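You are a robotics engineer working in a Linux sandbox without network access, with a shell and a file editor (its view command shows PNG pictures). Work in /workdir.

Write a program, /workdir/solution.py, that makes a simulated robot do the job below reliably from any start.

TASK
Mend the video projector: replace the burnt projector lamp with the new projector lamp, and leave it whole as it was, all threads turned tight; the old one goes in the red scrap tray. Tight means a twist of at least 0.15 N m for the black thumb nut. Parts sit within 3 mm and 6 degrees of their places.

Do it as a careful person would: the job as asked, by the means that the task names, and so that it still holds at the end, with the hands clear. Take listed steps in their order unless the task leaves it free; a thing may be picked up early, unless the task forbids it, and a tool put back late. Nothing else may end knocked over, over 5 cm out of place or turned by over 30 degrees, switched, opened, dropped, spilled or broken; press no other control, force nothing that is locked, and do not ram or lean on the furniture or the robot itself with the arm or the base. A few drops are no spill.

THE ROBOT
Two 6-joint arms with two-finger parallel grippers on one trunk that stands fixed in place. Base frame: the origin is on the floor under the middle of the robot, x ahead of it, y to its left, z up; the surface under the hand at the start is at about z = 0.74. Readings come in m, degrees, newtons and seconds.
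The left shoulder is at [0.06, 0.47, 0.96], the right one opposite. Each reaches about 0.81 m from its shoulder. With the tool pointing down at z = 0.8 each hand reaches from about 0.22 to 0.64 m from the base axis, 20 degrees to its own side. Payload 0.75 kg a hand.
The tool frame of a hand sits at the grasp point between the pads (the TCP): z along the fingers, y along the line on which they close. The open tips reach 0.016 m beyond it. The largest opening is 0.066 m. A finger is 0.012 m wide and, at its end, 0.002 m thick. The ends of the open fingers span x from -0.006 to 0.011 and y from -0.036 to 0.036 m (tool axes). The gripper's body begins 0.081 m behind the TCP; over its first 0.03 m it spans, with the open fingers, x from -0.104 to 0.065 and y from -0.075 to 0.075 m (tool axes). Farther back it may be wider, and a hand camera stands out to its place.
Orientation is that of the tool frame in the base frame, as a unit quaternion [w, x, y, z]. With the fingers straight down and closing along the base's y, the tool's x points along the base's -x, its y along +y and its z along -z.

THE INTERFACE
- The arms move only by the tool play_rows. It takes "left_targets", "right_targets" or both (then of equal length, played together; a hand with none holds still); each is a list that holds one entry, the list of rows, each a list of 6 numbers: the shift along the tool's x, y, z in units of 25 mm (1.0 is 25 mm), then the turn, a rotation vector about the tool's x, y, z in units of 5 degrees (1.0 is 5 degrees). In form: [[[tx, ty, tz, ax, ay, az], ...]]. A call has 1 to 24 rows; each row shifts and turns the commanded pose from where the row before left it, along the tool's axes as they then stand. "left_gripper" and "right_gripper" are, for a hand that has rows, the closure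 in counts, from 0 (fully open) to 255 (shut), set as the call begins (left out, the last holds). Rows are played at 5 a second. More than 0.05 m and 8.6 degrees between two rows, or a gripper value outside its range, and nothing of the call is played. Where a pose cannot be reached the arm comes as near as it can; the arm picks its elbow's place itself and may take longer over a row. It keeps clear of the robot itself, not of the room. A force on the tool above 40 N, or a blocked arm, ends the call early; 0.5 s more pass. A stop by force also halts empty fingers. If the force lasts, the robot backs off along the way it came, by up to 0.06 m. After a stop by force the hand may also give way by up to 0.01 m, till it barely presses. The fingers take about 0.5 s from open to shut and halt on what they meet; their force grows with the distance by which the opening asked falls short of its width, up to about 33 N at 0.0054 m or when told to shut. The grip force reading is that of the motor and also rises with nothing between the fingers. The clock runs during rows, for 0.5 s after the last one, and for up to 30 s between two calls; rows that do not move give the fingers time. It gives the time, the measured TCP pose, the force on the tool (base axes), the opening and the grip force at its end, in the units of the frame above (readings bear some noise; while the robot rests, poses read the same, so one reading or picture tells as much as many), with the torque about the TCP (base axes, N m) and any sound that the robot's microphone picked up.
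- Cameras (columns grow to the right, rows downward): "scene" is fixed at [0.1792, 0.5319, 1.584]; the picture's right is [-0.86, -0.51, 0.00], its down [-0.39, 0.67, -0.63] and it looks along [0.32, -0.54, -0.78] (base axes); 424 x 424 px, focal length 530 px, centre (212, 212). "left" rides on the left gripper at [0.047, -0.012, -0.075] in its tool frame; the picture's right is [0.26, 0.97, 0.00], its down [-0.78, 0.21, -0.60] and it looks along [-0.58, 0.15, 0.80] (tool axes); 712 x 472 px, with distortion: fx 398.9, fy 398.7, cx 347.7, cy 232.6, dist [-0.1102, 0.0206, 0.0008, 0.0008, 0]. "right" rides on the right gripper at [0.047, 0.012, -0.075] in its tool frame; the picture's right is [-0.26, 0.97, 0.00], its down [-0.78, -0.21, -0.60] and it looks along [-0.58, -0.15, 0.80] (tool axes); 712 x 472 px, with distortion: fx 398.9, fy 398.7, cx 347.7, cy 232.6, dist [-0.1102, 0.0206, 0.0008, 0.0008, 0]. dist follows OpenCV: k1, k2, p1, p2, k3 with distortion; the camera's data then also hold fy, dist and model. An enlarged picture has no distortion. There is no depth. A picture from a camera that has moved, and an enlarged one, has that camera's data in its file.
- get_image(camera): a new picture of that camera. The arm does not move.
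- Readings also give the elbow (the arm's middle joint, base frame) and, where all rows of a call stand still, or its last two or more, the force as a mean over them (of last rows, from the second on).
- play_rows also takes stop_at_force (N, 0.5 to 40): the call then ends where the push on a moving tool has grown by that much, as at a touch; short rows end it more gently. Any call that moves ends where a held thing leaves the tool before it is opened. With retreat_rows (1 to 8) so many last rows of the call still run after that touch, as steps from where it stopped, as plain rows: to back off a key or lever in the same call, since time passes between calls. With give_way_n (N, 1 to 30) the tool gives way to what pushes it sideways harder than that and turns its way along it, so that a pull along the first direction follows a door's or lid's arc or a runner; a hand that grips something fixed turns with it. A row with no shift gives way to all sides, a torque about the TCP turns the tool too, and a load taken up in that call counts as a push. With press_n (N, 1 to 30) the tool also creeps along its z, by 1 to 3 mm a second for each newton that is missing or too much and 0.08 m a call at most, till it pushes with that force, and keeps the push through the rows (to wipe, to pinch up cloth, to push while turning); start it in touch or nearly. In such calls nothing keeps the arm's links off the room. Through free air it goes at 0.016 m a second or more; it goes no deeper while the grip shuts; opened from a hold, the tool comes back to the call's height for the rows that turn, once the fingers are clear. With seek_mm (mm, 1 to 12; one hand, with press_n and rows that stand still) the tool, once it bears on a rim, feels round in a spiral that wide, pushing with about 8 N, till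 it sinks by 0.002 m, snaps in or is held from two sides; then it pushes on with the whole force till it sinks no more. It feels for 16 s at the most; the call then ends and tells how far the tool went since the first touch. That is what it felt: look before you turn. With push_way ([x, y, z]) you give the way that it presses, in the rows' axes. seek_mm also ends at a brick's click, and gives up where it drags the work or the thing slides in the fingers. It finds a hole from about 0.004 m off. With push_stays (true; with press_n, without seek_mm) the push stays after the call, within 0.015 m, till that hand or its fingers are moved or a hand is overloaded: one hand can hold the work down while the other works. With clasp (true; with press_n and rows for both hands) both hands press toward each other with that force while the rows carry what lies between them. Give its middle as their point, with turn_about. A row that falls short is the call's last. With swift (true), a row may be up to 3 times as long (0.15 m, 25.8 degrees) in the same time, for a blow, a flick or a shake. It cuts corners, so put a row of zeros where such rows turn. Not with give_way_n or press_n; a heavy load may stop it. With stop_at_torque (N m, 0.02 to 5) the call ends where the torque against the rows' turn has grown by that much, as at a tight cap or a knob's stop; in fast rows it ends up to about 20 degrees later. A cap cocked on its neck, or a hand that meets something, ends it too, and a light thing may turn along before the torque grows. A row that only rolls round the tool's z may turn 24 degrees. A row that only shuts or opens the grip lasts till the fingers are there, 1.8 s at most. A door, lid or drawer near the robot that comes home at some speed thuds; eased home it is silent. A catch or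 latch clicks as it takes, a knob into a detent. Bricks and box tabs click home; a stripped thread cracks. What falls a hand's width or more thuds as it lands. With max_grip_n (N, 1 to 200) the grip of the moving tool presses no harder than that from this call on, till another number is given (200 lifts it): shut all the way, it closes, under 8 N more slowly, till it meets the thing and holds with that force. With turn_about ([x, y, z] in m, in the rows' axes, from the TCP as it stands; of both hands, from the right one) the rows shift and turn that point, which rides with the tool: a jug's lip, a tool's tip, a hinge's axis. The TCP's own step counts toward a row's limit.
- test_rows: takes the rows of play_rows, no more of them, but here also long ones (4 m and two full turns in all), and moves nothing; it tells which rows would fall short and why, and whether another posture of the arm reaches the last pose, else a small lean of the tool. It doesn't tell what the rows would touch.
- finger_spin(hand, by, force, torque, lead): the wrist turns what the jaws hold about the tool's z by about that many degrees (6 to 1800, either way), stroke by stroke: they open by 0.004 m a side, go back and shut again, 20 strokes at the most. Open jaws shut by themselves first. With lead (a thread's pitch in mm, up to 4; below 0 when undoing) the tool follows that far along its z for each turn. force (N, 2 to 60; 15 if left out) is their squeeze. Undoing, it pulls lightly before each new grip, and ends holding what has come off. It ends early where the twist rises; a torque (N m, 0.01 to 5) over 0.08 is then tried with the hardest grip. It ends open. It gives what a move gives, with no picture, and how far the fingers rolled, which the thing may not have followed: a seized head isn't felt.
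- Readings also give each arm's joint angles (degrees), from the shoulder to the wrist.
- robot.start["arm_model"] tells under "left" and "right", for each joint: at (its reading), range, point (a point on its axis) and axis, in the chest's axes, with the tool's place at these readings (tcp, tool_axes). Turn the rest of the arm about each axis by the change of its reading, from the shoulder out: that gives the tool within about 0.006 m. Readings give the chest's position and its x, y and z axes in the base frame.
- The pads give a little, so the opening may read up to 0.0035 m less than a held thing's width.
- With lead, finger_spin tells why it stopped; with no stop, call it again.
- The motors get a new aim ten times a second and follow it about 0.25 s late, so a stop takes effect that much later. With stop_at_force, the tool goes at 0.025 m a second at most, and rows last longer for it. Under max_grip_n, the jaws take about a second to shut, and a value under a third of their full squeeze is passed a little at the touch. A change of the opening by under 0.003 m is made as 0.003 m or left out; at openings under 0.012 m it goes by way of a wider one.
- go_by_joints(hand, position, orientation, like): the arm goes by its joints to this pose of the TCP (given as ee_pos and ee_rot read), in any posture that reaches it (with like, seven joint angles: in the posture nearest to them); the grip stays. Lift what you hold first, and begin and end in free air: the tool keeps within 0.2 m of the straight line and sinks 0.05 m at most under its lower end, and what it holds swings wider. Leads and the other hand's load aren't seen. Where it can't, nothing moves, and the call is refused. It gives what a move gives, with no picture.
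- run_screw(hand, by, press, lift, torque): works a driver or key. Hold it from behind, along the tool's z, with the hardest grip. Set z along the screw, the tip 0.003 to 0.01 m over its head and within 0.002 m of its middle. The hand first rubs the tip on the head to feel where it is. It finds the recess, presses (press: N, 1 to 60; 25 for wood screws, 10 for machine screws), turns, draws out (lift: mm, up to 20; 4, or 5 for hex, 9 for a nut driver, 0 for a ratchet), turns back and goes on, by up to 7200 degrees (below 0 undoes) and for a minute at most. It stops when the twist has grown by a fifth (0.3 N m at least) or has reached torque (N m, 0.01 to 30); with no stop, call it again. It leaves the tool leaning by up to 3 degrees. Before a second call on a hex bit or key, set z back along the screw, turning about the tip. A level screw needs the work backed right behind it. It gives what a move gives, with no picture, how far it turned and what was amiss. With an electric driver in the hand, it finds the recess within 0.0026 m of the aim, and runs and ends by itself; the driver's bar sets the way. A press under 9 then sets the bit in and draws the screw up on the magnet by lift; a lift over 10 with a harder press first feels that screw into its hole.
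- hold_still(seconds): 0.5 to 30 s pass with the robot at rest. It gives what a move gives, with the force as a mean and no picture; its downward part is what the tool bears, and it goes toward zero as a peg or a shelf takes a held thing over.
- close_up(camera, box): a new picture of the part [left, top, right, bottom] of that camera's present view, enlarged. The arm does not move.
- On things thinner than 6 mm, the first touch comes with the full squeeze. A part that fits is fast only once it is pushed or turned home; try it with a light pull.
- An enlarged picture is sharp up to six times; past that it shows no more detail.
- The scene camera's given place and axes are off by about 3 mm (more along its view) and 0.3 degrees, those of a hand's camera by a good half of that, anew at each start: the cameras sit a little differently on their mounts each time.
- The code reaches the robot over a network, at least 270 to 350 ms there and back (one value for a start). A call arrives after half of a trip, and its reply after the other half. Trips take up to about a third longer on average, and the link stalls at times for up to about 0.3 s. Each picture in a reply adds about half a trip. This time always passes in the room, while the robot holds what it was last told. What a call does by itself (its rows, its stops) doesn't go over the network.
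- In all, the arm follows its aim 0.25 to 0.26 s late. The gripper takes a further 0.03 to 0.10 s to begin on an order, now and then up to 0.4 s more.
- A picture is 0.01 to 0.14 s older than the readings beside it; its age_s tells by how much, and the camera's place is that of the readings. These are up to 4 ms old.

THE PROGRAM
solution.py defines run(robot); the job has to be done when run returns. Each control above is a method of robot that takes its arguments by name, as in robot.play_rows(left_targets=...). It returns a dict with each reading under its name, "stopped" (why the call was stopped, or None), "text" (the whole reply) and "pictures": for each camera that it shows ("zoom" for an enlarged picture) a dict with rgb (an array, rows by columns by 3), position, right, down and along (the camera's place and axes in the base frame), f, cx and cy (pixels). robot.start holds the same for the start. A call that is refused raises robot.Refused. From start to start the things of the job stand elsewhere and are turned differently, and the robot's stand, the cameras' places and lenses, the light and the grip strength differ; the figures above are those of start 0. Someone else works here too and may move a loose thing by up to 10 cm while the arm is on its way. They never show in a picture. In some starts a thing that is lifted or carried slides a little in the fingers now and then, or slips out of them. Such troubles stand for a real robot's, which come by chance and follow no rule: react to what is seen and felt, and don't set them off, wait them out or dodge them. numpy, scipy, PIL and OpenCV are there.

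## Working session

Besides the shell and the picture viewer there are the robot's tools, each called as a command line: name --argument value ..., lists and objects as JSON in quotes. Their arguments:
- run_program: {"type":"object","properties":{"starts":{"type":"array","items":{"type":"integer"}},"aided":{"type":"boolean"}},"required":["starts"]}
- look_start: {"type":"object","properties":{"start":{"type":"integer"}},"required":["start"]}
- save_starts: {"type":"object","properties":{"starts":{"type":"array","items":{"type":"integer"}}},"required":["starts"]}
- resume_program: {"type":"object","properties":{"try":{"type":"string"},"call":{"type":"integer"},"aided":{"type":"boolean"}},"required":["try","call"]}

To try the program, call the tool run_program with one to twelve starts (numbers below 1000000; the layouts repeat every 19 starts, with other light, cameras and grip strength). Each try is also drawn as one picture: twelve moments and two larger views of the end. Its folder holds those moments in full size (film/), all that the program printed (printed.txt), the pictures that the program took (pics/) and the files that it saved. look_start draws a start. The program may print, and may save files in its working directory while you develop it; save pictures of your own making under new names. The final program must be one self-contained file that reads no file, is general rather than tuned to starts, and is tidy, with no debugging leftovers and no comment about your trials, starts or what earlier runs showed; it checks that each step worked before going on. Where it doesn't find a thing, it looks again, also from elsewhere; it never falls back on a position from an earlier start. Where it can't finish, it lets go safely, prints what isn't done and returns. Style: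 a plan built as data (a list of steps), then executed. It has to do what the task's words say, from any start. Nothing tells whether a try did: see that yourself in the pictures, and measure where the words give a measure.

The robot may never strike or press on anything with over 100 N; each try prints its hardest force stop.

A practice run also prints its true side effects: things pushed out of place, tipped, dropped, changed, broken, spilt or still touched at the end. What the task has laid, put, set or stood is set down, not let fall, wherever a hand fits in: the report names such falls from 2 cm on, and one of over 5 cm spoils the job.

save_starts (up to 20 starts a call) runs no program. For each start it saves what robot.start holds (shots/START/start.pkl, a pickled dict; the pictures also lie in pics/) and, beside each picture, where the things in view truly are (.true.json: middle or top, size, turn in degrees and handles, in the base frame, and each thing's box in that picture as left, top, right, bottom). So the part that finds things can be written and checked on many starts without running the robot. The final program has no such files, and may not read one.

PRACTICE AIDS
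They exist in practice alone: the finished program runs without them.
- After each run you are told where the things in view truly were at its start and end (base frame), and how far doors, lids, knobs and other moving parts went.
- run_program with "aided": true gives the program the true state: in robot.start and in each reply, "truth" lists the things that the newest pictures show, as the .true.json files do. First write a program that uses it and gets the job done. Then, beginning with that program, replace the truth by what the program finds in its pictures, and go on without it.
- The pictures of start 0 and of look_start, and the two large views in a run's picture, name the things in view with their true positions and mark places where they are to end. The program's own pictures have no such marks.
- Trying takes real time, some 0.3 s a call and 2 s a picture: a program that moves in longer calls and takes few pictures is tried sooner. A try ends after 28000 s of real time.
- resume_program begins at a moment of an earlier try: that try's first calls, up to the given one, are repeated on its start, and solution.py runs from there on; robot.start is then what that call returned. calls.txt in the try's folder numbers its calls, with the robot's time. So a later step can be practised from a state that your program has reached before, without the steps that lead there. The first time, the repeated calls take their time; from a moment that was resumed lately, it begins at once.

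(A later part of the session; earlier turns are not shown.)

```bash
cd /workdir && ls && wc -l src/*.py && cat src/a_math.py src/b_shapes.py
```

```text
arm0.py
build.py
bundle.py
ckblob.py
dv.py
dv2.py
dv3.py
dv4.py
e1.py
e2.py
e3.py
e4.py
fake.py
fb.py
kin0.py
lib0.py
mont.py
pics
runs
shots
sk3.py
solution.py
src
start0
sub.py
t1.py
t2.py
tmp
vis0.py
   76 src/a_math.py
  118 src/b_shapes.py
  160 src/c_vision.py
  253 src/d_arm.py
   76 src/e_things.py
  449 src/f_job.py
   82 src/z_dev.py
 1214 total
from itertools import product

import cv2
import numpy as np
from scipy.spatial import ConvexHull
from scipy.spatial.transform import Rotation

MM = 0.001
DOWN = np.diag([-1.0, 1.0, -1.0, 1.0])


class Trouble(Exception):
    """A step did not work out."""


# ---------------------------------------------------------------- poses

def pose(position=(0, 0, 0), rotation=np.eye(3)):
    T = np.eye(4)
    T[:3, :3], T[:3, 3] = rotation, position
    return T


def twist(vector):
    """Pose from a shift and a rotation vector."""
    vector = np.asarray(vector, float)
    return pose(vector[:3], cv2.Rodrigues(vector[3:])[0])


def untwist(T):
    return np.r_[T[:3, 3], Rotation.from_matrix(T[:3, :3]).as_rotvec()]


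def turn(axis, degrees):
    return twist(np.r_[0, 0, 0, np.eye(3)["xyz".index(axis)] * np.radians(degrees)])


def up(height):
    return pose((0, 0, height))


def inverse(T):
    return pose(-T[:3, :3].T @ T[:3, 3], T[:3, :3].T)


def apply(T, points):
    return np.asarray(points) @ T[:3, :3].T + T[:3, 3]


def unit(v):
    return v / (np.linalg.norm(v, axis=-1, keepdims=True) + 1e-12)


def yaw_of(T):
    """Heading in degrees, taken from the y axis."""
    return np.degrees(np.arctan2(-T[0, 1], T[1, 1]))


def tilt_of(T):
    return np.degrees(np.arccos(np.clip(abs(T[2, 2]), 0, 1)))


def nearest_rotation(columns):
    u, _, vt = np.linalg.svd(np.array(columns, float).T)
    return u @ vt


def gap(A, B):
    """Shift and rotation vector, in base axes, that lead from pose A to pose B."""
    return np.r_[B[:3, 3] - A[:3, 3], Rotation.from_matrix(B[:3, :3] @ A[:3, :3].T).as_rotvec()]


def nudged(T, vector):
    """T shifted and turned about its own origin, in base axes."""
    return pose(T[:3, 3] + vector[:3], twist(vector)[:3, :3] @ T[:3, :3])



# ---------------------------------------------------------------- shapes (in mm, origin under the middle)

DARK, LIGHT, RED, YELLOW, EITHER = range(5)
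CUES = np.float32([[-1, -1, -1], [1, 1, 1], [2, -1, -1], [1, 1, -2], [1, 1, 1]]) / 3
Z = np.array([0.0, 0.0, 1.0])


def oblong(x0, x1, y0, y1):
    return [(x0, y0), (x1, y0), (x1, y1), (x0, y1)]


def circle(radius, x=0, y=0, sides=16):
    return [(x + radius * np.cos(a), y + radius * np.sin(a)) for a in np.arange(sides) * 2 * np.pi / sides]


def edge(a, b, inward, cue, face=Z, other=-Z, spacing=3, least=1):
    """Samples of an edge; it shows where just one of its two faces is turned to the camera."""
    count = max(least, round(np.linalg.norm(b - a) / spacing))
    return [np.r_[(a + (b - a) * (i + 0.5) / count) * MM, unit(b - a), inward, face, other, cue] for i in range(count)]


def walls(corners, z):
    """Ends and outward normal of each side of a counterclockwise polygon."""
    points = np.array([(x, y, z) for x, y in corners], float)
    return [(a, b, unit(np.cross(b - a, Z))) for a, b in zip(points, np.roll(points, -1, 0))]


def patch(corners, z, cue, spacing=3, least=1):
    """Outline of a level patch that stands out from its surroundings by the cue."""
    return [sample for a, b, out in walls(corners, z) for sample in edge(a, b, -out, cue, Z, -Z, spacing, least)]


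def prism(corners, bottom, top, cue):
    """Silhouette of an upright prism."""
    sides, rise, samples = walls(corners, bottom), Z * (top - bottom), []
    for (a, b, out), (_, _, before) in zip(sides, sides[-1:] + sides):
        samples += edge(a, b, Z - out, cue, out, -Z) + edge(a + rise, b + rise, -Z - out, cue, out, Z)
        samples += edge(a, a + rise, -out - before, cue, out, before)
    return samples


def hull(points):
    return ConvexHull(np.array(points) * MM).equations


def block(corners, bottom, top):
    """A solid that hides edges, slightly shrunk so that it spares its own."""
    return hull([(x, y, z) for x, y in corners for z in (bottom, top)]) + [0, 0, 0, 0.3 * MM]


def fingers(opening):
    """The fingers and their bases as solids."""
    finger = [(8, 0, 17), (8, 3.5, 17), (-3, 0, 20), (-3, 3.5, 20), (15, 0, -20), (16, 19, -20),
              (22, 0, -45), (22, 32, -45), (-23, 0, -42), (-23, 32, -42)]
    base = [(x, y, z) for x, z in circle(20, 3, -45, 12) + [(-30, -75), (25, -75)] for y in (8, 55)]
    return [hull([(x, side * (y + opening / MM / 2 - 1), z) for x, y, z in part])
            for part in (finger, base) for side in (-1, 1)]


def underside(opening):
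    """Points of the hand that touch first on its way down: fingers, their bases, camera and body."""
    half = opening / MM / 2
    layers = [(17, -6, 11, half + 4), (0, -12, 14, half + 12), (-25, -22, 24, half + 42), (-62, 30, 80, 35), (-81, -104, 65, 75)]
    return np.array([(x, y, z) for z, x0, x1, y1 in layers for x in np.linspace(x0, x1, int((x1 - x0) / 10) + 2)
                     for y in np.linspace(-y1, y1, int(y1 / 5) + 2)]) * MM


class Shape:
    """Edges to look for, solids that hide edges, the turn in degrees after which it looks the same,
    and points of it that are red."""

    def __init__(self, outlines, solids, period=360, red=()):
        self.edges, self.solids, self.period = np.vstack(outlines), solids, period
        self.middle, self.red = self.edges[:, :3].mean(0), np.reshape(red, (-1, 3)) * MM


def jaws(opening, camera_side):
    """The fingers' silhouettes as their camera sees them; it sits nearer to one of them."""
    near = [(14.83, 16.59, -16.54), (8.21, 0.48, 18.22), (-1.35, -0.07, 16.13), (-25.85, 6.72, -49.88)]
    far = [(16.09, 18.66, -22.28), (8.49, 0.03, 16.99), (-1.5, -0.29, 16.28), (-22.22, 5.65, -40.28)]
    outlines = []
    for side, corners in ((camera_side, near), (-camera_side, far)):
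        corners = (np.array(corners) + (0, opening / MM / 2, 0)) * (1, side, 1)
        outlines += [edge(a, b, unit(corners.mean(0) - (a + b) / 2), DARK, spacing=2) for a, b in zip(corners, corners[1:])]
    return Shape(outlines, [])


STUD, STUD_TOP = 56, 33
STUDS = [circle(3, 0, y) for y in (-STUD, STUD)]
HOLES = [circle(3.7, 0, y) for y in (-STUD, STUD)]
CASE = oblong(-94.8, 93.7, -84, 193.5)
BUTTONS = [circle(6.2, 48.3 + x, 140.5 + y) for x, y in ((0, 0), (18, 0), (-18, 0), (0, 19), (0, -19))]
SLOTS = [oblong(-29.9, 29.9, y - 1.5, y + 1.5) for y in (-36, -29, -22, -15, 15, 22, 29, 36)]
LID, STRIP, STRIP_GRIP = oblong(-47.8, 47.8, -72, 72), oblong(-7.8, 7.8, -63.8, 63.8), oblong(-6.9, 6.9, -19.8, 19.8)
ARROW = [(19.5, -6), (25.3, -6), (25.3, 7), (30.4, 7), (22.4, 21), (14.4, 7), (19.5, 7)]
LAMP_BODY = oblong(-35, 35, -29, 29)
LAMP_SOLIDS = [block(LAMP_BODY, 0, 52), block(oblong(-28.5, -17, -15.5, 15.5), 52, 67)]

PROJECTOR = Shape(
    [patch(CASE, 0, LIGHT, 6), patch(oblong(-39.6, 39.3, -33.3, 33.3), 0, DARK, 2),
     patch([(-30.8, 36.8), (-12.7, 36.8), (-21.7, 51.4)], 0, RED, 2), patch(oblong(-86.4, -56.6, -65, 65), 0, YELLOW),
     *(patch(button, 0, DARK) for button in BUTTONS), *(prism(stud, 0, STUD_TOP - 1, EITHER) for stud in STUDS)],
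    [block(CASE, -78, 0)])
COVER = Shape(
    [patch(LID, 21, EITHER), *(patch(slot, 21, DARK, 6, 3) for slot in SLOTS), *(patch(hole, 21, EITHER) for hole in HOLES)],
    [block(LID, 0, 21), block(oblong(-28, 28, -6, 6), 21, 36)], 180)
BAR = Shape(
    [prism(STRIP, 0, 8.5, YELLOW), patch(STRIP_GRIP, 17.4, EITHER), *(patch(hole, 8.5, EITHER) for hole in HOLES)],
    [block(STRIP, 0, 8.5), block(STRIP_GRIP, 8.5, 17.4)], 180)
NUT = Shape([prism(circle(12.7, sides=72), 5.5, 13.6, DARK)], [block(circle(12), 6, 13)], 0)
NEW_LAMP = Shape(
    [prism(LAMP_BODY, 0, 52, DARK), patch(oblong(12.2, 32.6, -23.3, 23.3), 52, LIGHT, 2), patch(ARROW, 52, RED, 2)],
    LAMP_SOLIDS)
OLD_LAMP = Shape(
    [prism(LAMP_BODY, 0, 52, EITHER), patch(circle(9.5, 22.4, -12.5), 52, DARK), patch(ARROW, 52, RED, 2)], LAMP_SOLIDS)
TRAY = Shape([patch(oblong(-61.2, 61.2, -61.2, 61.2), 28, RED, 4)], [], 90, [(x, y, 25) for x, y in circle(55, sides=32)])
```

```bash
cd /workdir && cat src/c_vision.py src/d_arm.py
```

```text
# ---------------------------------------------------------------- pictures

def sample(image, pixels):
    pixels = pixels.astype(np.float32)
    return cv2.remap(image, pixels[..., 0], pixels[..., 1], cv2.INTER_LINEAR, borderMode=cv2.BORDER_REPLICATE)


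def hides(planes, eye, points):
    """Which points a convex solid hides from the eye."""
    rate = (points - eye) @ planes[:, :3].T + 1e-12
    reach = -(planes[:, :3] @ eye + planes[:, 3]) / rate
    enters, leaves = np.where(rate < 0, reach, -np.inf).max(1), np.where(rate > 0, reach, np.inf).min(1)
    return (enters < leaves) & (enters < 1) & (leaves > 0)


def camera_of(picture):
    return pose(picture["position"], nearest_rotation([picture["right"], picture["down"], picture["along"]]))


def merit(fit):
    _, share, count = fit
    return share * count ** 0.3


class View:
    """A picture with its camera. Solids, given with their poses, hide what is looked for."""

    def __init__(self, picture, camera):
        self.image = cv2.GaussianBlur(picture["rgb"].astype(np.float32), (0, 0), 0.8) + 14
        self.size = np.array(self.image.shape[1::-1])
        self.focal = np.array([picture["f"], picture.get("fy", picture["f"])])
        self.centre = np.array([picture["cx"], picture["cy"]])
        self.dist = np.array(picture.get("dist", np.zeros(5)), float)
        self.pose, self.eye = camera, camera[:3, 3]
        self.solids, self.maps = [], {}

    def pixels(self, points):
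        local = (points - self.eye) @ self.pose[:3, :3]
        x, y = np.clip(local[..., :2] / np.maximum(local[..., 2:], 1e-3), -2, 2).T
        k1, k2, p1, p2, _ = self.dist
        r = x * x + y * y
        k = 1 + k1 * r + k2 * r * r
        bent = [x * k + 2 * p1 * x * y + p2 * (r + 2 * x * x), y * k + p1 * (r + 2 * y * y) + 2 * p2 * x * y]
        return np.array(bent).T * self.focal + self.centre

    def ray(self, pixel):
        flat = cv2.undistortPoints(((pixel - self.centre) / self.focal).reshape(1, 1, 2), np.eye(3), self.dist)
        return self.pose[:3, :3] @ np.append(flat, 1)

    def shows(self, points, solids, margin=-4):
        pixels = self.pixels(points)
        shown = ((pixels > -margin) & (pixels < self.size + margin)).all(1)
        for place, solid in solids:
            back = inverse(place)
            shown &= ~hides(solid, apply(back, self.eye), apply(back, points))
        return shown

    def lacks_red(self, shape, T):
        points = apply(T, shape.red)
        pixels = self.pixels(points)[self.shows(points, self.solids)]
        return len(pixels) < 3 or np.median(np.log(sample(self.image, pixels[None])) @ CUES[RED]) < 0.3

    def edges(self, shape, T, margin=-4):
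        """The samples of a shape at T that should show: points, pixels, inward normals and cues."""
        E, eye = shape.edges, apply(inverse(T), self.eye)
        sight = eye - E[:, :3]
        E = E[(sight * E[:, 9:12]).sum(1) * (sight * E[:, 12:15]).sum(1) < 0]
        E = E[self.shows(apply(T, E[:, :3]), [(T, own) for own in shape.solids] + self.solids * (margin < 0), margin)]
        points = apply(T, E[:, :3])
        pixels = self.pixels(points)
        along, inward = (self.pixels(points + 1e-4 * E[:, i:i + 3] @ T[:3, :3].T) - pixels for i in (3, 6))
        normals = unit(along[:, ::-1] * [-1, 1])
        normals *= np.where((normals * inward).sum(1) < 0, -1, 1)[:, None]
        return E[:, :3], pixels, normals, E[:, 15].astype(int)

    def evidence(self, cue, sector, stride, pad):
        """How much each pixel looks like an edge of one cue and direction."""
        if cue not in self.maps:
            level = cv2.GaussianBlur(np.log(self.image) @ CUES[cue], (0, 0), 0.5 * stride)
            self.maps[cue] = [cv2.Sobel(level, cv2.CV_32F, dx, 1 - dx)[::stride, ::stride] / 8 for dx in (1, 0)]
        if (cue, sector, pad) not in self.maps:
            gx, gy = self.maps[cue]
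            strength = np.hypot(gx, gy) + 1e-6
            match = (gx * np.cos(sector * np.pi / 12) + gy * np.sin(sector * np.pi / 12)) / strength
            match = np.abs(match) if cue == EITHER else np.maximum(match, 0)
            match = (match ** 6 * strength ** 2 / (strength ** 2 + 0.025 ** 2)).astype(np.float32)
            self.maps[cue, sector, pad] = np.pad(cv2.GaussianBlur(match, (0, 0), 0.8), pad)
        return self.maps[cue, sector, pad]

    def slide(self, shape, T, radius):
        """Best place of a shape within some pixels of where T shows it: its score and its pose."""
        stride = 2 if self.size[0] > 500 else 1
        _, pixels, normals, cues = self.edges(shape, T, radius / 2)
        if len(pixels) < 12:
            return 0, T
        pick = slice(None, None, len(pixels) // 130 + 1)
        sectors = np.round(np.arctan2(normals[:, 1], normals[:, 0]) * 12 / np.pi).astype(int) % 24
        r = int(radius / stride)
        total = np.zeros((2 * r + 1, 2 * r + 1), np.float32)
        for (u, v), cue, sector in zip(np.round(pixels[pick] / stride).astype(int) + r + 2, cues[pick], sectors[pick]):
            total += self.evidence(cue, sector, stride, 2 * r + 2)[v:v + 2 * r + 1, u:u + 2 * r + 1]
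        shift = (np.array(np.unravel_index(total.argmax(), total.shape))[::-1] - r) * stride
        depth = (apply(T, shape.middle) - self.eye) @ self.pose[:3, 2]
        moved = (self.ray(pixels.mean(0) + shift) - self.ray(pixels.mean(0))) * depth
        return total.max() / len(pixels[pick]), pose(moved) @ T

    def fit(self, shape, T, expected, pivot, spread):
        """Pull the edges of a shape at T onto those in the picture.

        The pose may differ from the expected one by a spread (mm, degrees) about the pivot's axes.
        Gives the pose, and the share and the number of samples that lie on an edge.
        """
        stiffness = np.diag(1 / np.r_[np.array(spread[:3]) * MM, np.radians(spread[3:])] ** 2)
        back = inverse(pivot) @ expected
        state = untwist(inverse(pivot) @ T @ inverse(back))
        for reach in (10, 7, 5, 4, 3, 2, 2):
            points, pixels, normals, cues = self.edges(shape, pivot @ twist(state) @ back)
            if len(points) < 12:
                return T, 0, 0
            steps = np.arange(-reach - 1, reach + 1.1, 0.5)
            profile = sample(self.image, pixels[:, None] + steps[:, None] * normals[:, None])
            slope = ((profile[:, 2:] - profile[:, :-2]) / profile.mean(1)[:, None] * CUES[cues][:, None]).sum(2)
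            slope = np.where(cues[:, None] == EITHER, np.abs(slope), slope)
            peak = np.clip((slope / (1 + (steps[1:-1] / reach) ** 2)).argmax(1), 1, slope.shape[1] - 2)
            before, best, after = (slope[np.arange(len(peak)), peak + i] for i in (-1, 0, 1))
            bend = np.minimum(before - 2 * best + after, -1e-9)
            offset = steps[peak + 1] + np.clip(0.25 * (before - after) / bend, -0.5, 0.5)
            found = (best > 0.03) & (best >= before) & (best >= after)
            J = np.array([((self.pixels(apply(pivot @ twist(state + 1e-5 * axis) @ back, points)) - pixels)
                           * normals).sum(1) / 1e-5 for axis in np.eye(6)]).T
            change = np.zeros(6)
            for _ in range(6):
                weight = 0.5 * found / (1 + ((offset - J @ change) / (0.2 * reach + 0.1)) ** 2)
                change = np.linalg.solve(J.T @ (J * weight[:, None]) + stiffness, J.T @ (weight * offset) - stiffness @ state)
            state = state + change
        T = pivot @ twist(state) @ back
        allowed = np.maximum(1.2, 0.45 * MM * self.focal[0] / np.linalg.norm(apply(T, points) - self.eye, axis=1))
        good = found & (np.abs(offset - J @ change) < allowed) & (not (len(shape.red) and self.lacks_red(shape, T)))
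        return T, good.mean(), good.sum()

    def find(self, shape, expected, pivot, spread, radius, swing, roam=0):
        """Search round the expected pose: by pixels, by degrees of heading and by metres over the table."""
        middle = apply(expected, shape.middle)
        swing = min(swing, shape.period / 2)
        yaws = np.linspace(-swing, swing, 2 * int(np.ceil(swing / (3 if swing < 20 else 6))) + 1)
        tile = np.linalg.norm(middle - self.eye) * 1.2 * radius / self.focal[0]
        offsets = np.arange(-int(roam / tile + 0.5), int(roam / tile + 0.5) + 1) * tile
        heights = (0,) if roam or spread[2] < 3 else (-7 * MM, 0, 7 * MM)
        guesses = [self.slide(shape, pose((x, y, z)) @ expected @ turn("z", yaw), radius)
                   for x in offsets for y in offsets for z in heights for yaw in yaws]
        fits = []
        for _, T in sorted(guesses, key=lambda guess: -guess[0])[:4]:
            if roam:
                way = apply(T, shape.middle) - self.eye
                T = self.slide(shape, pose(way * (middle[2] - self.eye[2] - way[2]) / way[2]) @ T, 12)[1]
            fits.append(self.fit(shape, T, pose(*T[:3, 3][None] * [1, 1, 0] + expected[:3, 3] * Z, T[:3, :3])
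                                 if roam else expected, pivot, spread))
        return max(fits, key=merit)

# ---------------------------------------------------------------- arms

JOINTS = [0, 1, 3, 4, 5, 6]
FRICTION = np.radians([0.2, 0.55, 0.35, 0.1, 0.1, 0.3])
WEIGHTLESS = np.array([1, 0, 0, 0, 0, 1], bool)
LEVER = np.array([1, 1, 1, 0.3, 0.3, 0.3])
STRAIGHT = np.radians(30)
WRIST_LIMIT = 163
TOUCH = 5
TCP = np.zeros(3)


class Arm:
    """One arm. Its poses are true ones: the readings, put right by what its camera has shown.

    The joints rest short of their aim, so each aim leads the wanted angle by the joint's friction
    and by what the readings have shown to be missing.
    """

    def __init__(self, bot, side):
        self.bot, self.side = bot, side
        start = bot.robot.start
        model = start["arm_model"][side]
        chest = pose(start["chest position"], nearest_rotation(start["chest axes"]))
        self.zero = np.radians(model["at"])[JOINTS]
        self.limits = np.radians(model["range"])[JOINTS]
        self.points = apply(chest, model["point"])[JOINTS]
        self.axes = unit(np.array(model["axis"]) @ chest[:3, :3].T)[JOINTS]
        self.tool = chest @ pose(model["tcp"], nearest_rotation(model["tool_axes"]))
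        self.roll_sign = np.sign(self.axes[5] @ self.tool[:3, 2])
        self.sent, self.q = self.reading(), self.joints()
        self.home = pose((0.33, np.sign(self.points[0][1]) * 0.42, 1.02)) @ DOWN
        self.error, self.lead, self.sense = np.zeros((3, 6))
        self.sighted, self.aligned, self.load = None, False, None
        self.mount, self.calibrated = inverse(self.reading()) @ camera_of(start["pictures"][side]), False
        self.calibrate(start["pictures"][side])

    def calibrate(self, picture):
        """Find the camera's true place on the hand from how it sees the open fingers."""
        shape, view = jaws(self.get("grip_width"), np.sign(self.mount[1, 3])), View(picture, self.mount)
        seen, share, _ = view.find(shape, np.eye(4), self.mount, (3, 3, 5, 0.2, 0.2, 0.2), 36, 0)
        if share > 0.6:
            self.mount, self.calibrated = inverse(seen) @ self.mount, True

    # ------------------------------------------------------------ kinematics

    def forward(self, q):
        """Tool pose as read, and its Jacobian."""
        T, axes, points = np.eye(4), [], []
        for axis, point, angle in zip(self.axes, self.points, q - self.zero):
            axes.append(T[:3, :3] @ axis)
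            points.append(apply(T, point))
            R = cv2.Rodrigues(axis * angle)[0]
            T = T @ pose(point - R @ point, R)
        T = T @ self.tool
        return T, np.vstack([np.cross(axes, T[:3, 3] - np.array(points)).T, np.array(axes).T])

    def solve(self, T, q, straight=STRAIGHT):
        """Joint angles near q for the read pose T; the tool leans where the elbow would get too straight."""
        q, weights = q.copy(), LEVER ** 2.7
        for _ in range(50):
            now, J = self.forward(q)
            J, miss = J * weights[:, None], gap(now, T) * weights
            step = np.linalg.solve(J.T @ J + 1e-9 * np.eye(6), J.T @ miss)
            if q[2] + step[2] < straight:
                bend = max(straight - q[2], -0.3)
                step = np.insert(np.linalg.lstsq(np.delete(J, 2, 1), miss - J[:, 2] * bend, rcond=None)[0], 2, bend)
            q += step / max(1, np.abs(step).max() / 0.3)
            if np.abs(step).max() < 1e-5:
                break
        return q

    def get(self, name):
        return self.bot.state[f"{self.side}_{name}"]

    def reading(self):
        return pose(self.get("ee_pos"), Rotation.from_quat(np.roll(self.get("ee_rot"), -1)).as_matrix())

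    def joints(self):
        return self.solve(self.reading(), np.radians(self.get("joint angles"))[JOINTS], 0.1)

    def outward(self, T):
        """The turn from straight ahead to the direction in which a pose lies from the shoulder."""
        x, y = T[:2, 3] - self.points[0][:2]
        return turn("z", np.degrees(np.arctan2(y, x)))

    def distance(self, T):
        return np.linalg.norm(T[:2, 3] - self.points[0][:2])

    def corrected(self, T, way=1):
        """The true pose for a read one, or the other way round. The error swings with the arm."""
        return nudged(T, way * (self.error.reshape(2, 3) @ self.outward(T)[:3, :3].T).ravel())

    def believe(self, T):
        """Take T as the tool's true pose."""
        self.error = (gap(self.reading(), T).reshape(2, 3) @ self.outward(self.reading())[:3, :3]).ravel()

    def at(self):
        return self.corrected(self.reading())

    def goal(self):
        return self.corrected(self.forward(self.q)[0])

    def joints_for(self, T, near):
        return self.solve(self.corrected(T, -1), near)

    def roll_for(self, T):
        return (yaw_of(self.outward(T)) - yaw_of(T) + 180) % 360 - 180

    def strain(self, T):
        """Degrees by which the pose T takes the joints past their comfortable range."""
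        roll = self.roll_for(T)
        T = T @ turn("z", -roll)
        q = self.joints_for(T, self.joints_for(pose(T[:3, 3]) @ self.outward(T) @ DOWN, self.zero))
        miss = np.linalg.norm(gap(self.corrected(self.forward(q)[0]), T) * LEVER)
        room = np.degrees(np.minimum(q - self.limits[:, 0], self.limits[:, 1] - q)[:5].min())
        return max(38 - np.degrees(q[2]) + 0.6 * miss / MM, 8 - room, abs(roll) - WRIST_LIMIT + 8, 0)

    def wrist(self):
        """Roll of the wrist about the tool's z, in degrees."""
        return np.degrees(self.q[5]) * self.roll_sign

    def twist(self):
        """Torque with which the wrist turns clockwise, its own friction included."""
        return -np.dot(self.get("moment"), self.reading()[:3, 2])

    # ------------------------------------------------------------ motion

    def send(self, aims, closure=None, **options):
        """Play commanded poses as rows; gives the reason of a stop, or None."""
        if closure is not None:
            options[f"{self.side}_gripper"] = int(closure)
        rows = []
        for aim in aims:
            step = untwist(inverse(self.sent) @ aim)
            limit = 23.95 if np.abs(step[:5]).max() < 1e-7 else 8.5
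            count = int(max(np.linalg.norm(step[:3]) / 0.049, np.degrees(np.linalg.norm(step[3:])) / limit)) + 1
            for i in range(count):
                shift = twist(step * i / count)[:3, :3].T @ step[:3]
                rows.append(np.round(np.r_[shift / 0.025, np.degrees(step[3:]) / 5] / count, 6).tolist())
            self.sent = aim
        for first in range(0, len(rows), 24):
            reply = self.bot.call("play_rows", **{f"{self.side}_targets": [rows[first:first + 24]]}, **options)
            if "now the measured" in reply["text"]:
                self.sent = self.reading()
            if reply["stopped"]:
                self.q, self.sense = self.joints(), np.zeros(6)
                return reply["stopped"]
        return None

    def aim(self):
        return self.forward(self.q + self.lead + FRICTION * self.sense)[0]

    def route(self, T, step):
        """Joint angles along a straight line to T, turning the way round that the wrist allows."""
        start = self.goal()
        shift = T[:3, 3] - start[:3, 3]
        short = (yaw_of(T) - yaw_of(start) + 180) % 360 - 180
        for swing in (short, short - 360 * np.sign(short)):
            rest = gap(start, turn("z", -swing) @ T)[3:]
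            angle = np.hypot(swing, np.degrees(np.linalg.norm(rest)))
            count = int(np.ceil(max(np.linalg.norm(shift) / step, angle / 7, 1)))
            path = [self.q]
            for t in np.arange(1, count + 1) / count:
                R = (turn("z", swing * t) @ nudged(start, np.r_[0, 0, 0, rest * t]))[:3, :3]
                path.append(self.joints_for(pose(start[:3, 3] + shift * t, R), path[-1]))
            if abs(np.degrees(path[-1][5])) < WRIST_LIMIT + 14:
                break
        return path[1:]

    def move(self, T, step=0.03, closure=None):
        """Move through free air."""
        path, aims = self.route(T, step), []
        moving = np.ptp([self.q] + path, axis=0) > np.radians(0.3)
        self.lead = np.where(moving & WEIGHTLESS, 0, self.lead)
        for q in path:
            self.q, self.sense = q, np.where(moving, np.sign(q - self.q), self.sense)
            aims.append(self.aim())
        stopped = self.send(aims + aims[-1:], closure)
        if stopped:
            raise Trouble(f"the {self.side} arm was {stopped}")

    def steer(self, T, point=None, step=3 * MM):
        """One step from where the tool truly is toward T. Given a point that rides with the tool, the wrist alone
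        brings it over its place, and the heavy joints only see to the height."""
        now, q = self.at(), self.joints()
        miss = gap(now, T)
        wanted = self.solve(nudged(self.reading(), miss if point is None else miss * np.eye(6)[2]), q, min(q[2], STRAIGHT))
        if point is not None:
            J = self.forward(q)[1]
            J[:3] += np.cross(J[3:].T, now[:3, :3] @ point).T
            wanted[3:] += np.linalg.solve(J[[0, 1, 5], 3:], np.r_[(apply(T, point) - apply(now, point))[:2], miss[5]])
        self.sense = np.where(np.abs(wanted - q) > np.radians(0.1), np.sign(wanted - q), self.sense)
        start, aims = self.q + self.lead, []
        for t in np.linspace(0, 0.87, int(np.linalg.norm(miss[:3]) / step) + 2)[1:]:
            self.q, self.lead = wanted, np.clip(start + t * (wanted - q) - wanted, -0.3, 0.3)
            aims.append(self.aim())
        return self.send(aims + aims[-1:])

    def lift_to(self, height):
        for _ in range(4):
            short = height - self.at()[2, 3]
            if short < 3 * MM:
                return
            if self.steer(up(1.15 * short) @ self.at(), step=10 * MM):
                break
        raise Trouble(f"the {self.side} hand doesn't come up")

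    def settle(self, T, within, point=TCP):
        """Move to T in free air, and correct until a point that rides with the tool is over its place."""
        if np.linalg.norm(gap(self.at(), T) * LEVER) > 12 * MM:
            self.move(T, 0.008)
        for attempt in range(8):
            miss, turned = apply(T, point) - apply(self.at(), point), np.degrees(gap(self.at(), T)[3:])
            aside, level = np.linalg.norm(miss[:2]), abs(miss[2]) < 3.5 * MM
            rough = attempt < 3 and (aside > 4 * MM or np.linalg.norm(turned[:2]) > 1.5)
            if level and not rough and aside < within and abs(turned[2]) < within / MM:
                return True
            if self.steer(up(-miss[2] * level) @ T, None if rough else point):
                break
        return False

    def sink(self, T, point=TCP, guided=0.0, beyond=0.0):
        """Lower the tool step by step to T, or beyond, until it bears on something. A point is kept over its place
        while it is higher than where something guides it. Gives the height over T at which it came to rest."""
        limit, lead = np.inf, self.lead
        for _ in range(25):
            height = self.at()[2, 3] - T[2, 3]
            if self.get("force")[2] > limit:
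                self.q, self.lead = self.joints(), lead
                break
            if height < 1.2 * MM - beyond:
                break
            lead = self.q + self.lead - self.joints()
            to_go = height - guided if height > guided - 3 * MM else height
            step = min(max(0.7 * to_go, 2.8 * MM), 16 * MM, height + beyond + 0.7 * MM)
            if self.steer(up(height - step) @ T, point) if height > guided else self.steer(up(-step) @ self.at()):
                self.lead = lead
                break
            limit = min(limit, np.clip(self.get("force")[2], 1.5, 7) + TOUCH)
        return self.at()[2, 3] - T[2, 3]

    def roll(self, degrees, wait=1, rate=23.9, **options):
        """Turn about the tool's z alone, after some still rows for the fingers."""
        self.sense = np.r_[np.zeros(5), self.sense[5]]
        start, count = self.aim(), int(abs(degrees) / rate) + 1
        aims = [start] * wait + [start @ turn("z", degrees * (i + 1) / count) for i in range(count)]
        self.q = self.q + np.r_[np.zeros(5), np.radians(degrees) * self.roll_sign]
        return self.send(aims, **options)

    def fingers(self, closure, rows=4, **options):
        return self.send([self.aim()] * rows, closure, **options)
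```

```bash
cd /workdir && cat src/e_things.py && sed -n 1,260p src/f_job.py
```

```text
# ---------------------------------------------------------------- things

BOARD, CASE_TOP = 0.752, 0.830
CLEAR_HEIGHT = CASE_TOP + 56 * MM
FINGERTIP = 17 * MM
HOVER, LOW = 45 * MM, 16 * MM
PITCH, THREAD = 1 * MM, 6 * MM
TIGHT = 0.15
MOST_LEAN = 21
WIDEST = 66 * MM


def at_mm(x, y, z=0):
    return pose(np.array([x, y, z]) * MM)


class Thing:
    """A thing of the job. It rides on a base (another thing, a hand or None for the room).

    boxes: the room that it takes (x range, y range, top); grip: the tool's pose on it; handle: the x and y size of
    what the fingers take; force: how hard they hold; seat: its place in the projector; entry: the height over the
    seat from which it is guided; spots: where each hand likes to lay it aside.
    """

    def __init__(self, name, shape, boxes, grip=None, handle=(0, 0), force=200, seat=None, entry=0, spots=None):
        self.name, self.shape, self.boxes, self.grip, self.seat, self.spots = name, shape, boxes, grip, seat, spots
        self.handle, self.force, self.entry = np.array(handle) * MM, force, entry * MM
        self.base, self.local, self.width = None, None, 0.0

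    @property
    def round(self):
        return self.shape.period == 0

    def span(self, grip):
        """The width between the fingers in a grip."""
        return self.handle[np.abs(grip[:2, 1]).argmax()]

    def opening(self, width):
        """How far the fingers open to pass it."""
        return max(width + 13 * MM, 38 * MM)

    @property
    def closure(self):
        return 255 * (1 - self.opening(self.width) / WIDEST)

    def at(self):
        return self.local if self.base is None else self.base.at() @ self.local

    def put(self, base, T):
        self.base, self.local = base, T if base is None else inverse(base.at()) @ T

    def depth(self, points):
        """How far the deepest of some points lies within it, in mm; negative where they keep clear."""
        x, y, z = apply(inverse(self.at()), points).T / MM
        return max(np.min([x - x0, x1 - x, y - y0, y1 - y, top - z], axis=0).max() for x0, x1, y0, y1, top in self.boxes)


def make_things():
    lamp = dict(boxes=[(-35, 35, -29, 29, 67)], grip=at_mm(-22.7, 0, 71) @ DOWN @ turn("z", 90), handle=(11.5, 31),
                seat=at_mm(0, 0, -52), entry=52, spots={"right": (-165, 0), "left": (-165, 100)})
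    nut = dict(shape=NUT, boxes=[(-13, 13, -13, 13, 14)], grip=at_mm(0, 0, 20) @ DOWN, handle=(25, 25), force=30,
               entry=6, spots={"right": (-180, -165), "left": (-180, 165)})
    things = [
        Thing("projector", PROJECTOR, [(-95, 94, -84, 194, 0), (-111, -90, 110, 180, 0), (-4, 4, -60, 60, STUD_TOP)]),
        Thing("tray", TRAY, [(-62, 62, -62, 62, 28)]),
        Thing("old lamp", OLD_LAMP, **lamp),
        Thing("new lamp", NEW_LAMP, **lamp),
        Thing("bar", BAR, [(-10, 10, -64, 64, 18)], at_mm(0, 0, 26) @ DOWN, handle=(13.8, 39.6),
              seat=at_mm(0, 0), entry=STUD_TOP, spots={"right": (-165, -30), "left": (-165, 30)}),
        Thing("cover", COVER, [(-48, 48, -72, 72, 21), (-28, 28, -6, 6, 36)], at_mm(0, 0, 40.5) @ DOWN, handle=(56, 12),
              seat=at_mm(0, 0), entry=STUD_TOP - 18, spots={"right": (-90, -180), "left": (-150, 285)}),
        Thing("right nut", seat=at_mm(0, -STUD, 21), **nut),
        Thing("left nut", seat=at_mm(0, STUD, 21), **nut)]
    return {thing.name: thing for thing in things}


# ---------------------------------------------------------------- the job

class Job:
    def __init__(self, robot):
        self.robot, self.state = robot, dict(robot.start)
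        self.arms = [Arm(self, "right"), Arm(self, "left")]
        self.things = make_things()
        self.projector, self.cover, self.tray = (self.things[name] for name in ("projector", "cover", "tray"))
        self.board = self.picture = None

    def call(self, name, **arguments):
        reply = getattr(self.robot, name)(**arguments)
        self.state.update(reply)
        return reply

    # ------------------------------------------------------------ seeing

    def shoot(self, camera):
        self.picture = self.call("get_image", camera=camera)["pictures"][camera]
        for arm in self.arms:
            if arm.side == camera and not arm.calibrated and arm.get("grip_width") > WIDEST - 3 * MM:
                arm.calibrate(self.picture)

    def view(self, arm, thing):
        """The last picture, with all that may hide a thing in it."""
        view = View(self.picture, arm.at() @ arm.mount)
        view.solids = [(arm.at(), finger) for finger in fingers(arm.get("grip_width"))]
        for other in self.things.values():
            if other is not thing and other.local is not None:
                view.solids += [(other.at(), solid) for solid in other.shape.solids]
        return view

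    def sight(self, arm, thing, roam=0.0):
        """Find a standing thing in the last picture. Its height and level tell the hand's error, the rest its place."""
        hand, expected, view = arm.at(), thing.at(), self.view(arm, thing)
        pivot = pose(hand[:3, 3])
        way = 0.45 if arm.sighted is None else min(0.45, np.linalg.norm(gap(arm.sighted, hand) * LEVER ** 2))
        tilt = 0.02 if arm.load or thing.round else 0.3 + way if arm.aligned else 5
        upright, sure = (1 + 10 * way, tilt, tilt), 18 if len(thing.shape.red) else 30
        near = view.find(thing.shape, expected, pivot, (3 + 40 * way, 3 + 40 * way, *upright, 1 + 20 * way), 16, 0)
        far = view.find(thing.shape, expected, pivot, (50, 50, *upright, 30), 80, 180 if roam else 9, roam)
        seen, share, count = far if far[2] >= sure and merit(far) > 1.15 * merit(near) else near
        if share < 0.5 or count < (sure if roam else 10):
            return False
        fix = twist(np.r_[0, 0, 0, np.cross(seen[:3, 2], Z)])
        fix = pivot @ fix @ inverse(pivot)
        fix = up(expected[2, 3] - (fix @ seen)[2, 3]) @ fix
        if not roam and not arm.aligned and self.projector in (thing, thing.base):
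            fix, arm.aligned = expected @ inverse(seen), True
        arm.believe(fix @ hand)
        arm.sighted = None if roam else arm.at()
        seen = pose((fix @ seen)[:3, 3]) @ turn("z", yaw_of(fix @ seen))
        if thing.base is None:
            thing.local = seen
        else:
            thing.base.local = seen @ inverse(thing.local)
        return True

    def sight_load(self, arm, first=False):
        """Find in the last picture how the held thing sits in the fingers, which may let it slide."""
        thing, view = arm.load, self.view(arm, arm.load)
        pivot, swivel = arm.at() @ up(10 * MM), 0.3 if thing.round else 3
        near = view.find(thing.shape, thing.at(), pivot, (0.7, 0.3, 0.7, 0.3, 0.2 * swivel, 0.3), 6, 0)
        far = view.find(thing.shape, thing.at(), pivot, (4, 0.3, 4, 0.7, swivel, 1), 30, 0)
        seen, share, count = far if first or merit(far) > 1.15 * merit(near) else near
        if share < 0.4 or count < 20:
            return False
        thing.put(arm, seen)
        return True

    def stands(self, arm, thing, T, spread):
        """How a thing stands in the last picture, seen from the place T; None if it isn't near."""
        seen, share, count = self.view(arm, thing).find(thing.shape, T, T, spread, 24, 0)
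        return untwist(inverse(T) @ seen) if share > 0.4 and count >= 15 else None

    def landmark(self, thing):
        """What to look at for a thing's place."""
        if self.projector not in (thing, thing.base):
            return thing
        return self.cover if self.cover.base is self.projector else self.projector

    def search(self, arm, thing):
        """Look for a thing from several places above where it was thought to be."""
        outward = pose(arm.points[0] * [1, 1, 0]) @ arm.outward(thing.at())
        for back, swing in ((0.08, 0), (0.1, 18), (0.1, -18), (0.18, 0), (0.0, 0)):
            distance = np.clip(arm.distance(thing.at()) - back, 0.24, 0.48)
            self.travel(arm, outward @ turn("z", swing) @ pose((distance, 0, 1.0)) @ DOWN)
            self.shoot(arm.side)
            if self.sight(arm, thing, roam=0.13):
                return
        raise Trouble(f"the {thing.name} is not to be seen")

    # ------------------------------------------------------------ planning

    def facing(self, arm, thing, T):
        """A round thing's pose turned away from the shoulder; any other as it is."""
        return pose(T[:3, 3]) @ arm.outward(T) if thing.round else T

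    def crowding(self, thing, points):
        """How far some points go into the other things that stand about, in mm; negative where they keep clear."""
        return max(other.depth(points) for other in self.things.values() if other is not thing and other.base not in self.arms)

    def cramped(self, arm, thing, grip, place):
        """By how many mm the hand lacks room at a thing on the board."""
        if place[2, 3] > BOARD + 2 * MM:
            return 0
        hand = apply(self.facing(arm, thing, place) @ grip, underside(thing.opening(thing.span(grip))))
        return max(self.crowding(thing, hand) + 7, 0)

    def reaches(self, arm, thing, grip, place, ease=0):
        """Whether an arm can hold a thing at a place and above it."""
        T = self.facing(arm, thing, place) @ grip
        stages = ((max(HOVER, thing.entry + 10 * MM), 2), (max(CLEAR_HEIGHT - place[2, 3], 0), 20), (0, 0.1))
        return all(arm.strain(up(lift) @ T) <= slack + ease for lift, slack in stages)

    def carries_to(self, arm, place):
        return self.reaches(arm, arm.load, inverse(arm.load.local), place, 12)

    def choose_grip(self, thing, places, most=MOST_LEAN, squeeze=0):
        """The hand and the grip, leaning as little as may be, that serve at all the places; None if there is none."""
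        options = []
        for arm, flip, lean in product(self.arms, range(0, 360, 45 if thing.round else 90), range(-most, most + 1, 3)):
            distance = max(arm.distance(place) for place in places)
            grip = up(abs(lean) * 0.08 * MM) @ thing.grip @ turn("z", flip) @ up(10 * MM) @ turn("y", lean) @ up(-10 * MM)
            if distance < 0.72 and thing.span(grip) < WIDEST - 20 * MM:
                lack = max(self.cramped(arm, thing, grip, place) for place in places)
                roll = max(abs(arm.roll_for(self.facing(arm, thing, place) @ grip)) for place in places)
                if lack <= squeeze and roll < WRIST_LIMIT:
                    options.append((abs(lean) + roll / 25 + 20 * distance + abs(flip % 180 > 0) * 18 + 5 * lack, arm, grip))
        for _, arm, grip in sorted(options, key=lambda option: option[0]):
            if all(self.reaches(arm, thing, grip, place) for place in places):
                return arm, grip
        return None

    def any_grip(self, thing):
        return self.choose_grip(thing, [thing.at()], squeeze=15)

    def free_spot(self, arm, usable=lambda T: True):
        """The usable place on the board for a hand's load that is clear of all things and nearest to its liking."""
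        thing = arm.load
        x0, x1, y0, y1, _ = thing.boxes[0]
        ground = np.array(list(product(np.linspace(x0, x1, 7), np.linspace(y0, y1, 7), [0]))) * MM
        spots = [(x, y) for x in range(-180, -59, 15) for y in range(-180, 301, 15)
                 if x + x0 > -215 and y + y0 > -260 and y + y1 < 360]
        for spot in sorted(spots, key=lambda spot: np.abs(np.subtract(spot, thing.spots[arm.side])) @ (3, 1)):
            T = self.board @ at_mm(*spot)
            if (self.crowding(thing, apply(T, ground)) < -14 and not self.cramped(arm, thing, inverse(thing.local), T)
                    and self.carries_to(arm, T) and usable(T)):
                return T
        raise Trouble(f"there is no room to lay the {thing.name} down")

    # ------------------------------------------------------------ moving

    def travel(self, arm, T):
        """Go to T over the top of all things, with the other arm out of the way."""
        for other in self.arms:
            if other is not arm and np.linalg.norm(other.goal()[:3, 3] - other.home[:3, 3]) > 0.04:
                self.go_over(other, other.home)
        self.go_over(arm, T)

    def go_over(self, arm, T):
        if np.linalg.norm(gap(arm.goal(), T)[[0, 1, 5]] * LEVER[[0, 1, 5]] ** 2) > 0.025:
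            safe = CLEAR_HEIGHT + (arm.at()[2, 3] - arm.load.at()[2, 3] if arm.load else FINGERTIP)
            arm.lift_to(safe - 3 * MM)
            if T[2, 3] < safe:
                arm.move(up(safe - T[2, 3]) @ T)
        arm.move(T, 0.025)
        self.check_load(arm)

    def check_load(self, arm):
        thing = arm.load
        if thing and not self.spans(arm, thing):
            T = thing.at()
            thing.put(None, pose((*T[:2, 3], BOARD)) @ turn("z", yaw_of(T)))
            arm.load = None
            raise Trouble(f"the {thing.name} has left the fingers")

    def spans(self, arm, thing):
        return -5 * MM < arm.get("grip_width") - thing.width < 3 * MM

    def hover(self, arm, landmark, target):
        """Go to a pose, given as a function, that depends on a landmark, and look until the two agree."""
        for _ in range(5):
            self.travel(arm, target())
            self.shoot(arm.side)
            if not self.sight(arm, landmark):
                self.search(arm, landmark)
            elif np.linalg.norm(gap(arm.goal(), target()) * LEVER) < 12 * MM:
                return
        raise Trouble(f"the {landmark.name} can't be made out from above")

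    def approach(self, thing, choose):
        """Bring an open hand over a thing, wherever it has got to; gives the hand and its grip."""
        for _ in range(6):
            choice, landmark, before = choose(), self.landmark(thing), thing.at()
            if choice is None:
                raise Trouble(f"the {thing.name} is out of reach")
            arm, grip = choice
            thing.width = thing.span(grip)
            self.travel(arm, up(HOVER) @ self.facing(arm, thing, before) @ grip)
            self.shoot(arm.side)
            if not self.sight(arm, landmark):
                self.search(arm, landmark)
            elif np.linalg.norm(gap(before, thing.at())[:3]) < 10 * MM:
                return arm, grip
        raise Trouble(f"the {thing.name} can't be made out from above")

    def look_again(self, arm, thing):
        """Make sure, from just above it, that a thing has stayed where it was."""
        before = thing.at()
        self.shoot(arm.side)
        if not self.sight(arm, self.landmark(thing)) or np.linalg.norm(gap(before, thing.at())[:3]) > 8 * MM:
            self.rise(arm)
            raise Trouble(f"the {thing.name} isn't where it was")

    def straddle(self, arm, thing, T):
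        """Lower the fingers on either side of a thing."""
        arm.settle(up(LOW) @ T, 3 * MM, Z * 10 * MM)
        if arm.sink(T, Z * 10 * MM) > 3.5 * MM:
            self.rise(arm)
            raise Trouble(f"the fingers don't get down at the {thing.name}")

    def rise(self, arm):
        arm.move(up(HOVER + 5 * MM) @ arm.at(), 0.012)
        arm.fingers(0, 2)

    def pick(self, thing, choose):
        arm, grip = self.approach(thing, choose)
        arm.move(up(LOW + 3 * MM) @ self.facing(arm, thing, thing.at()) @ grip, 0.008, thing.closure)
        self.look_again(arm, thing)
        T = self.facing(arm, thing, thing.at())
        self.straddle(arm, thing, T @ grip)
        arm.fingers(255, 6, max_grip_n=thing.force)
        if not self.spans(arm, thing):
            arm.fingers(thing.closure)
            self.rise(arm)
            raise Trouble(f"the fingers have missed the {thing.name}")
        lift = 14 * MM + thing.entry * (thing.base is self.projector)
        off = untwist(inverse(arm.at()) @ T @ grip) * [1, 0, 1, 0, 1, 0]
        arm.load, thing.base, thing.local = thing, arm, twist(off) @ inverse(grip)
        arm.lift_to(arm.at()[2, 3] + lift)
        self.check_load(arm)
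        self.shoot(arm.side)
        self.sight_load(arm, first=True)

    def holding(self, arm, T):
        """The hand's pose that brings its load to T."""
        return self.facing(arm, arm.load, T) @ inverse(arm.load.local)

    def let_go(self, arm, base, T):
        """Open the hand, lift it and look at what it has left."""
        thing, arm.load = arm.load, None
        arm.fingers(thing.closure)
        thing.put(base, T)
        self.rise(arm)
        self.shoot(arm.side)
        if not self.sight(arm, self.landmark(thing)):
            self.search(arm, self.landmark(thing))
```

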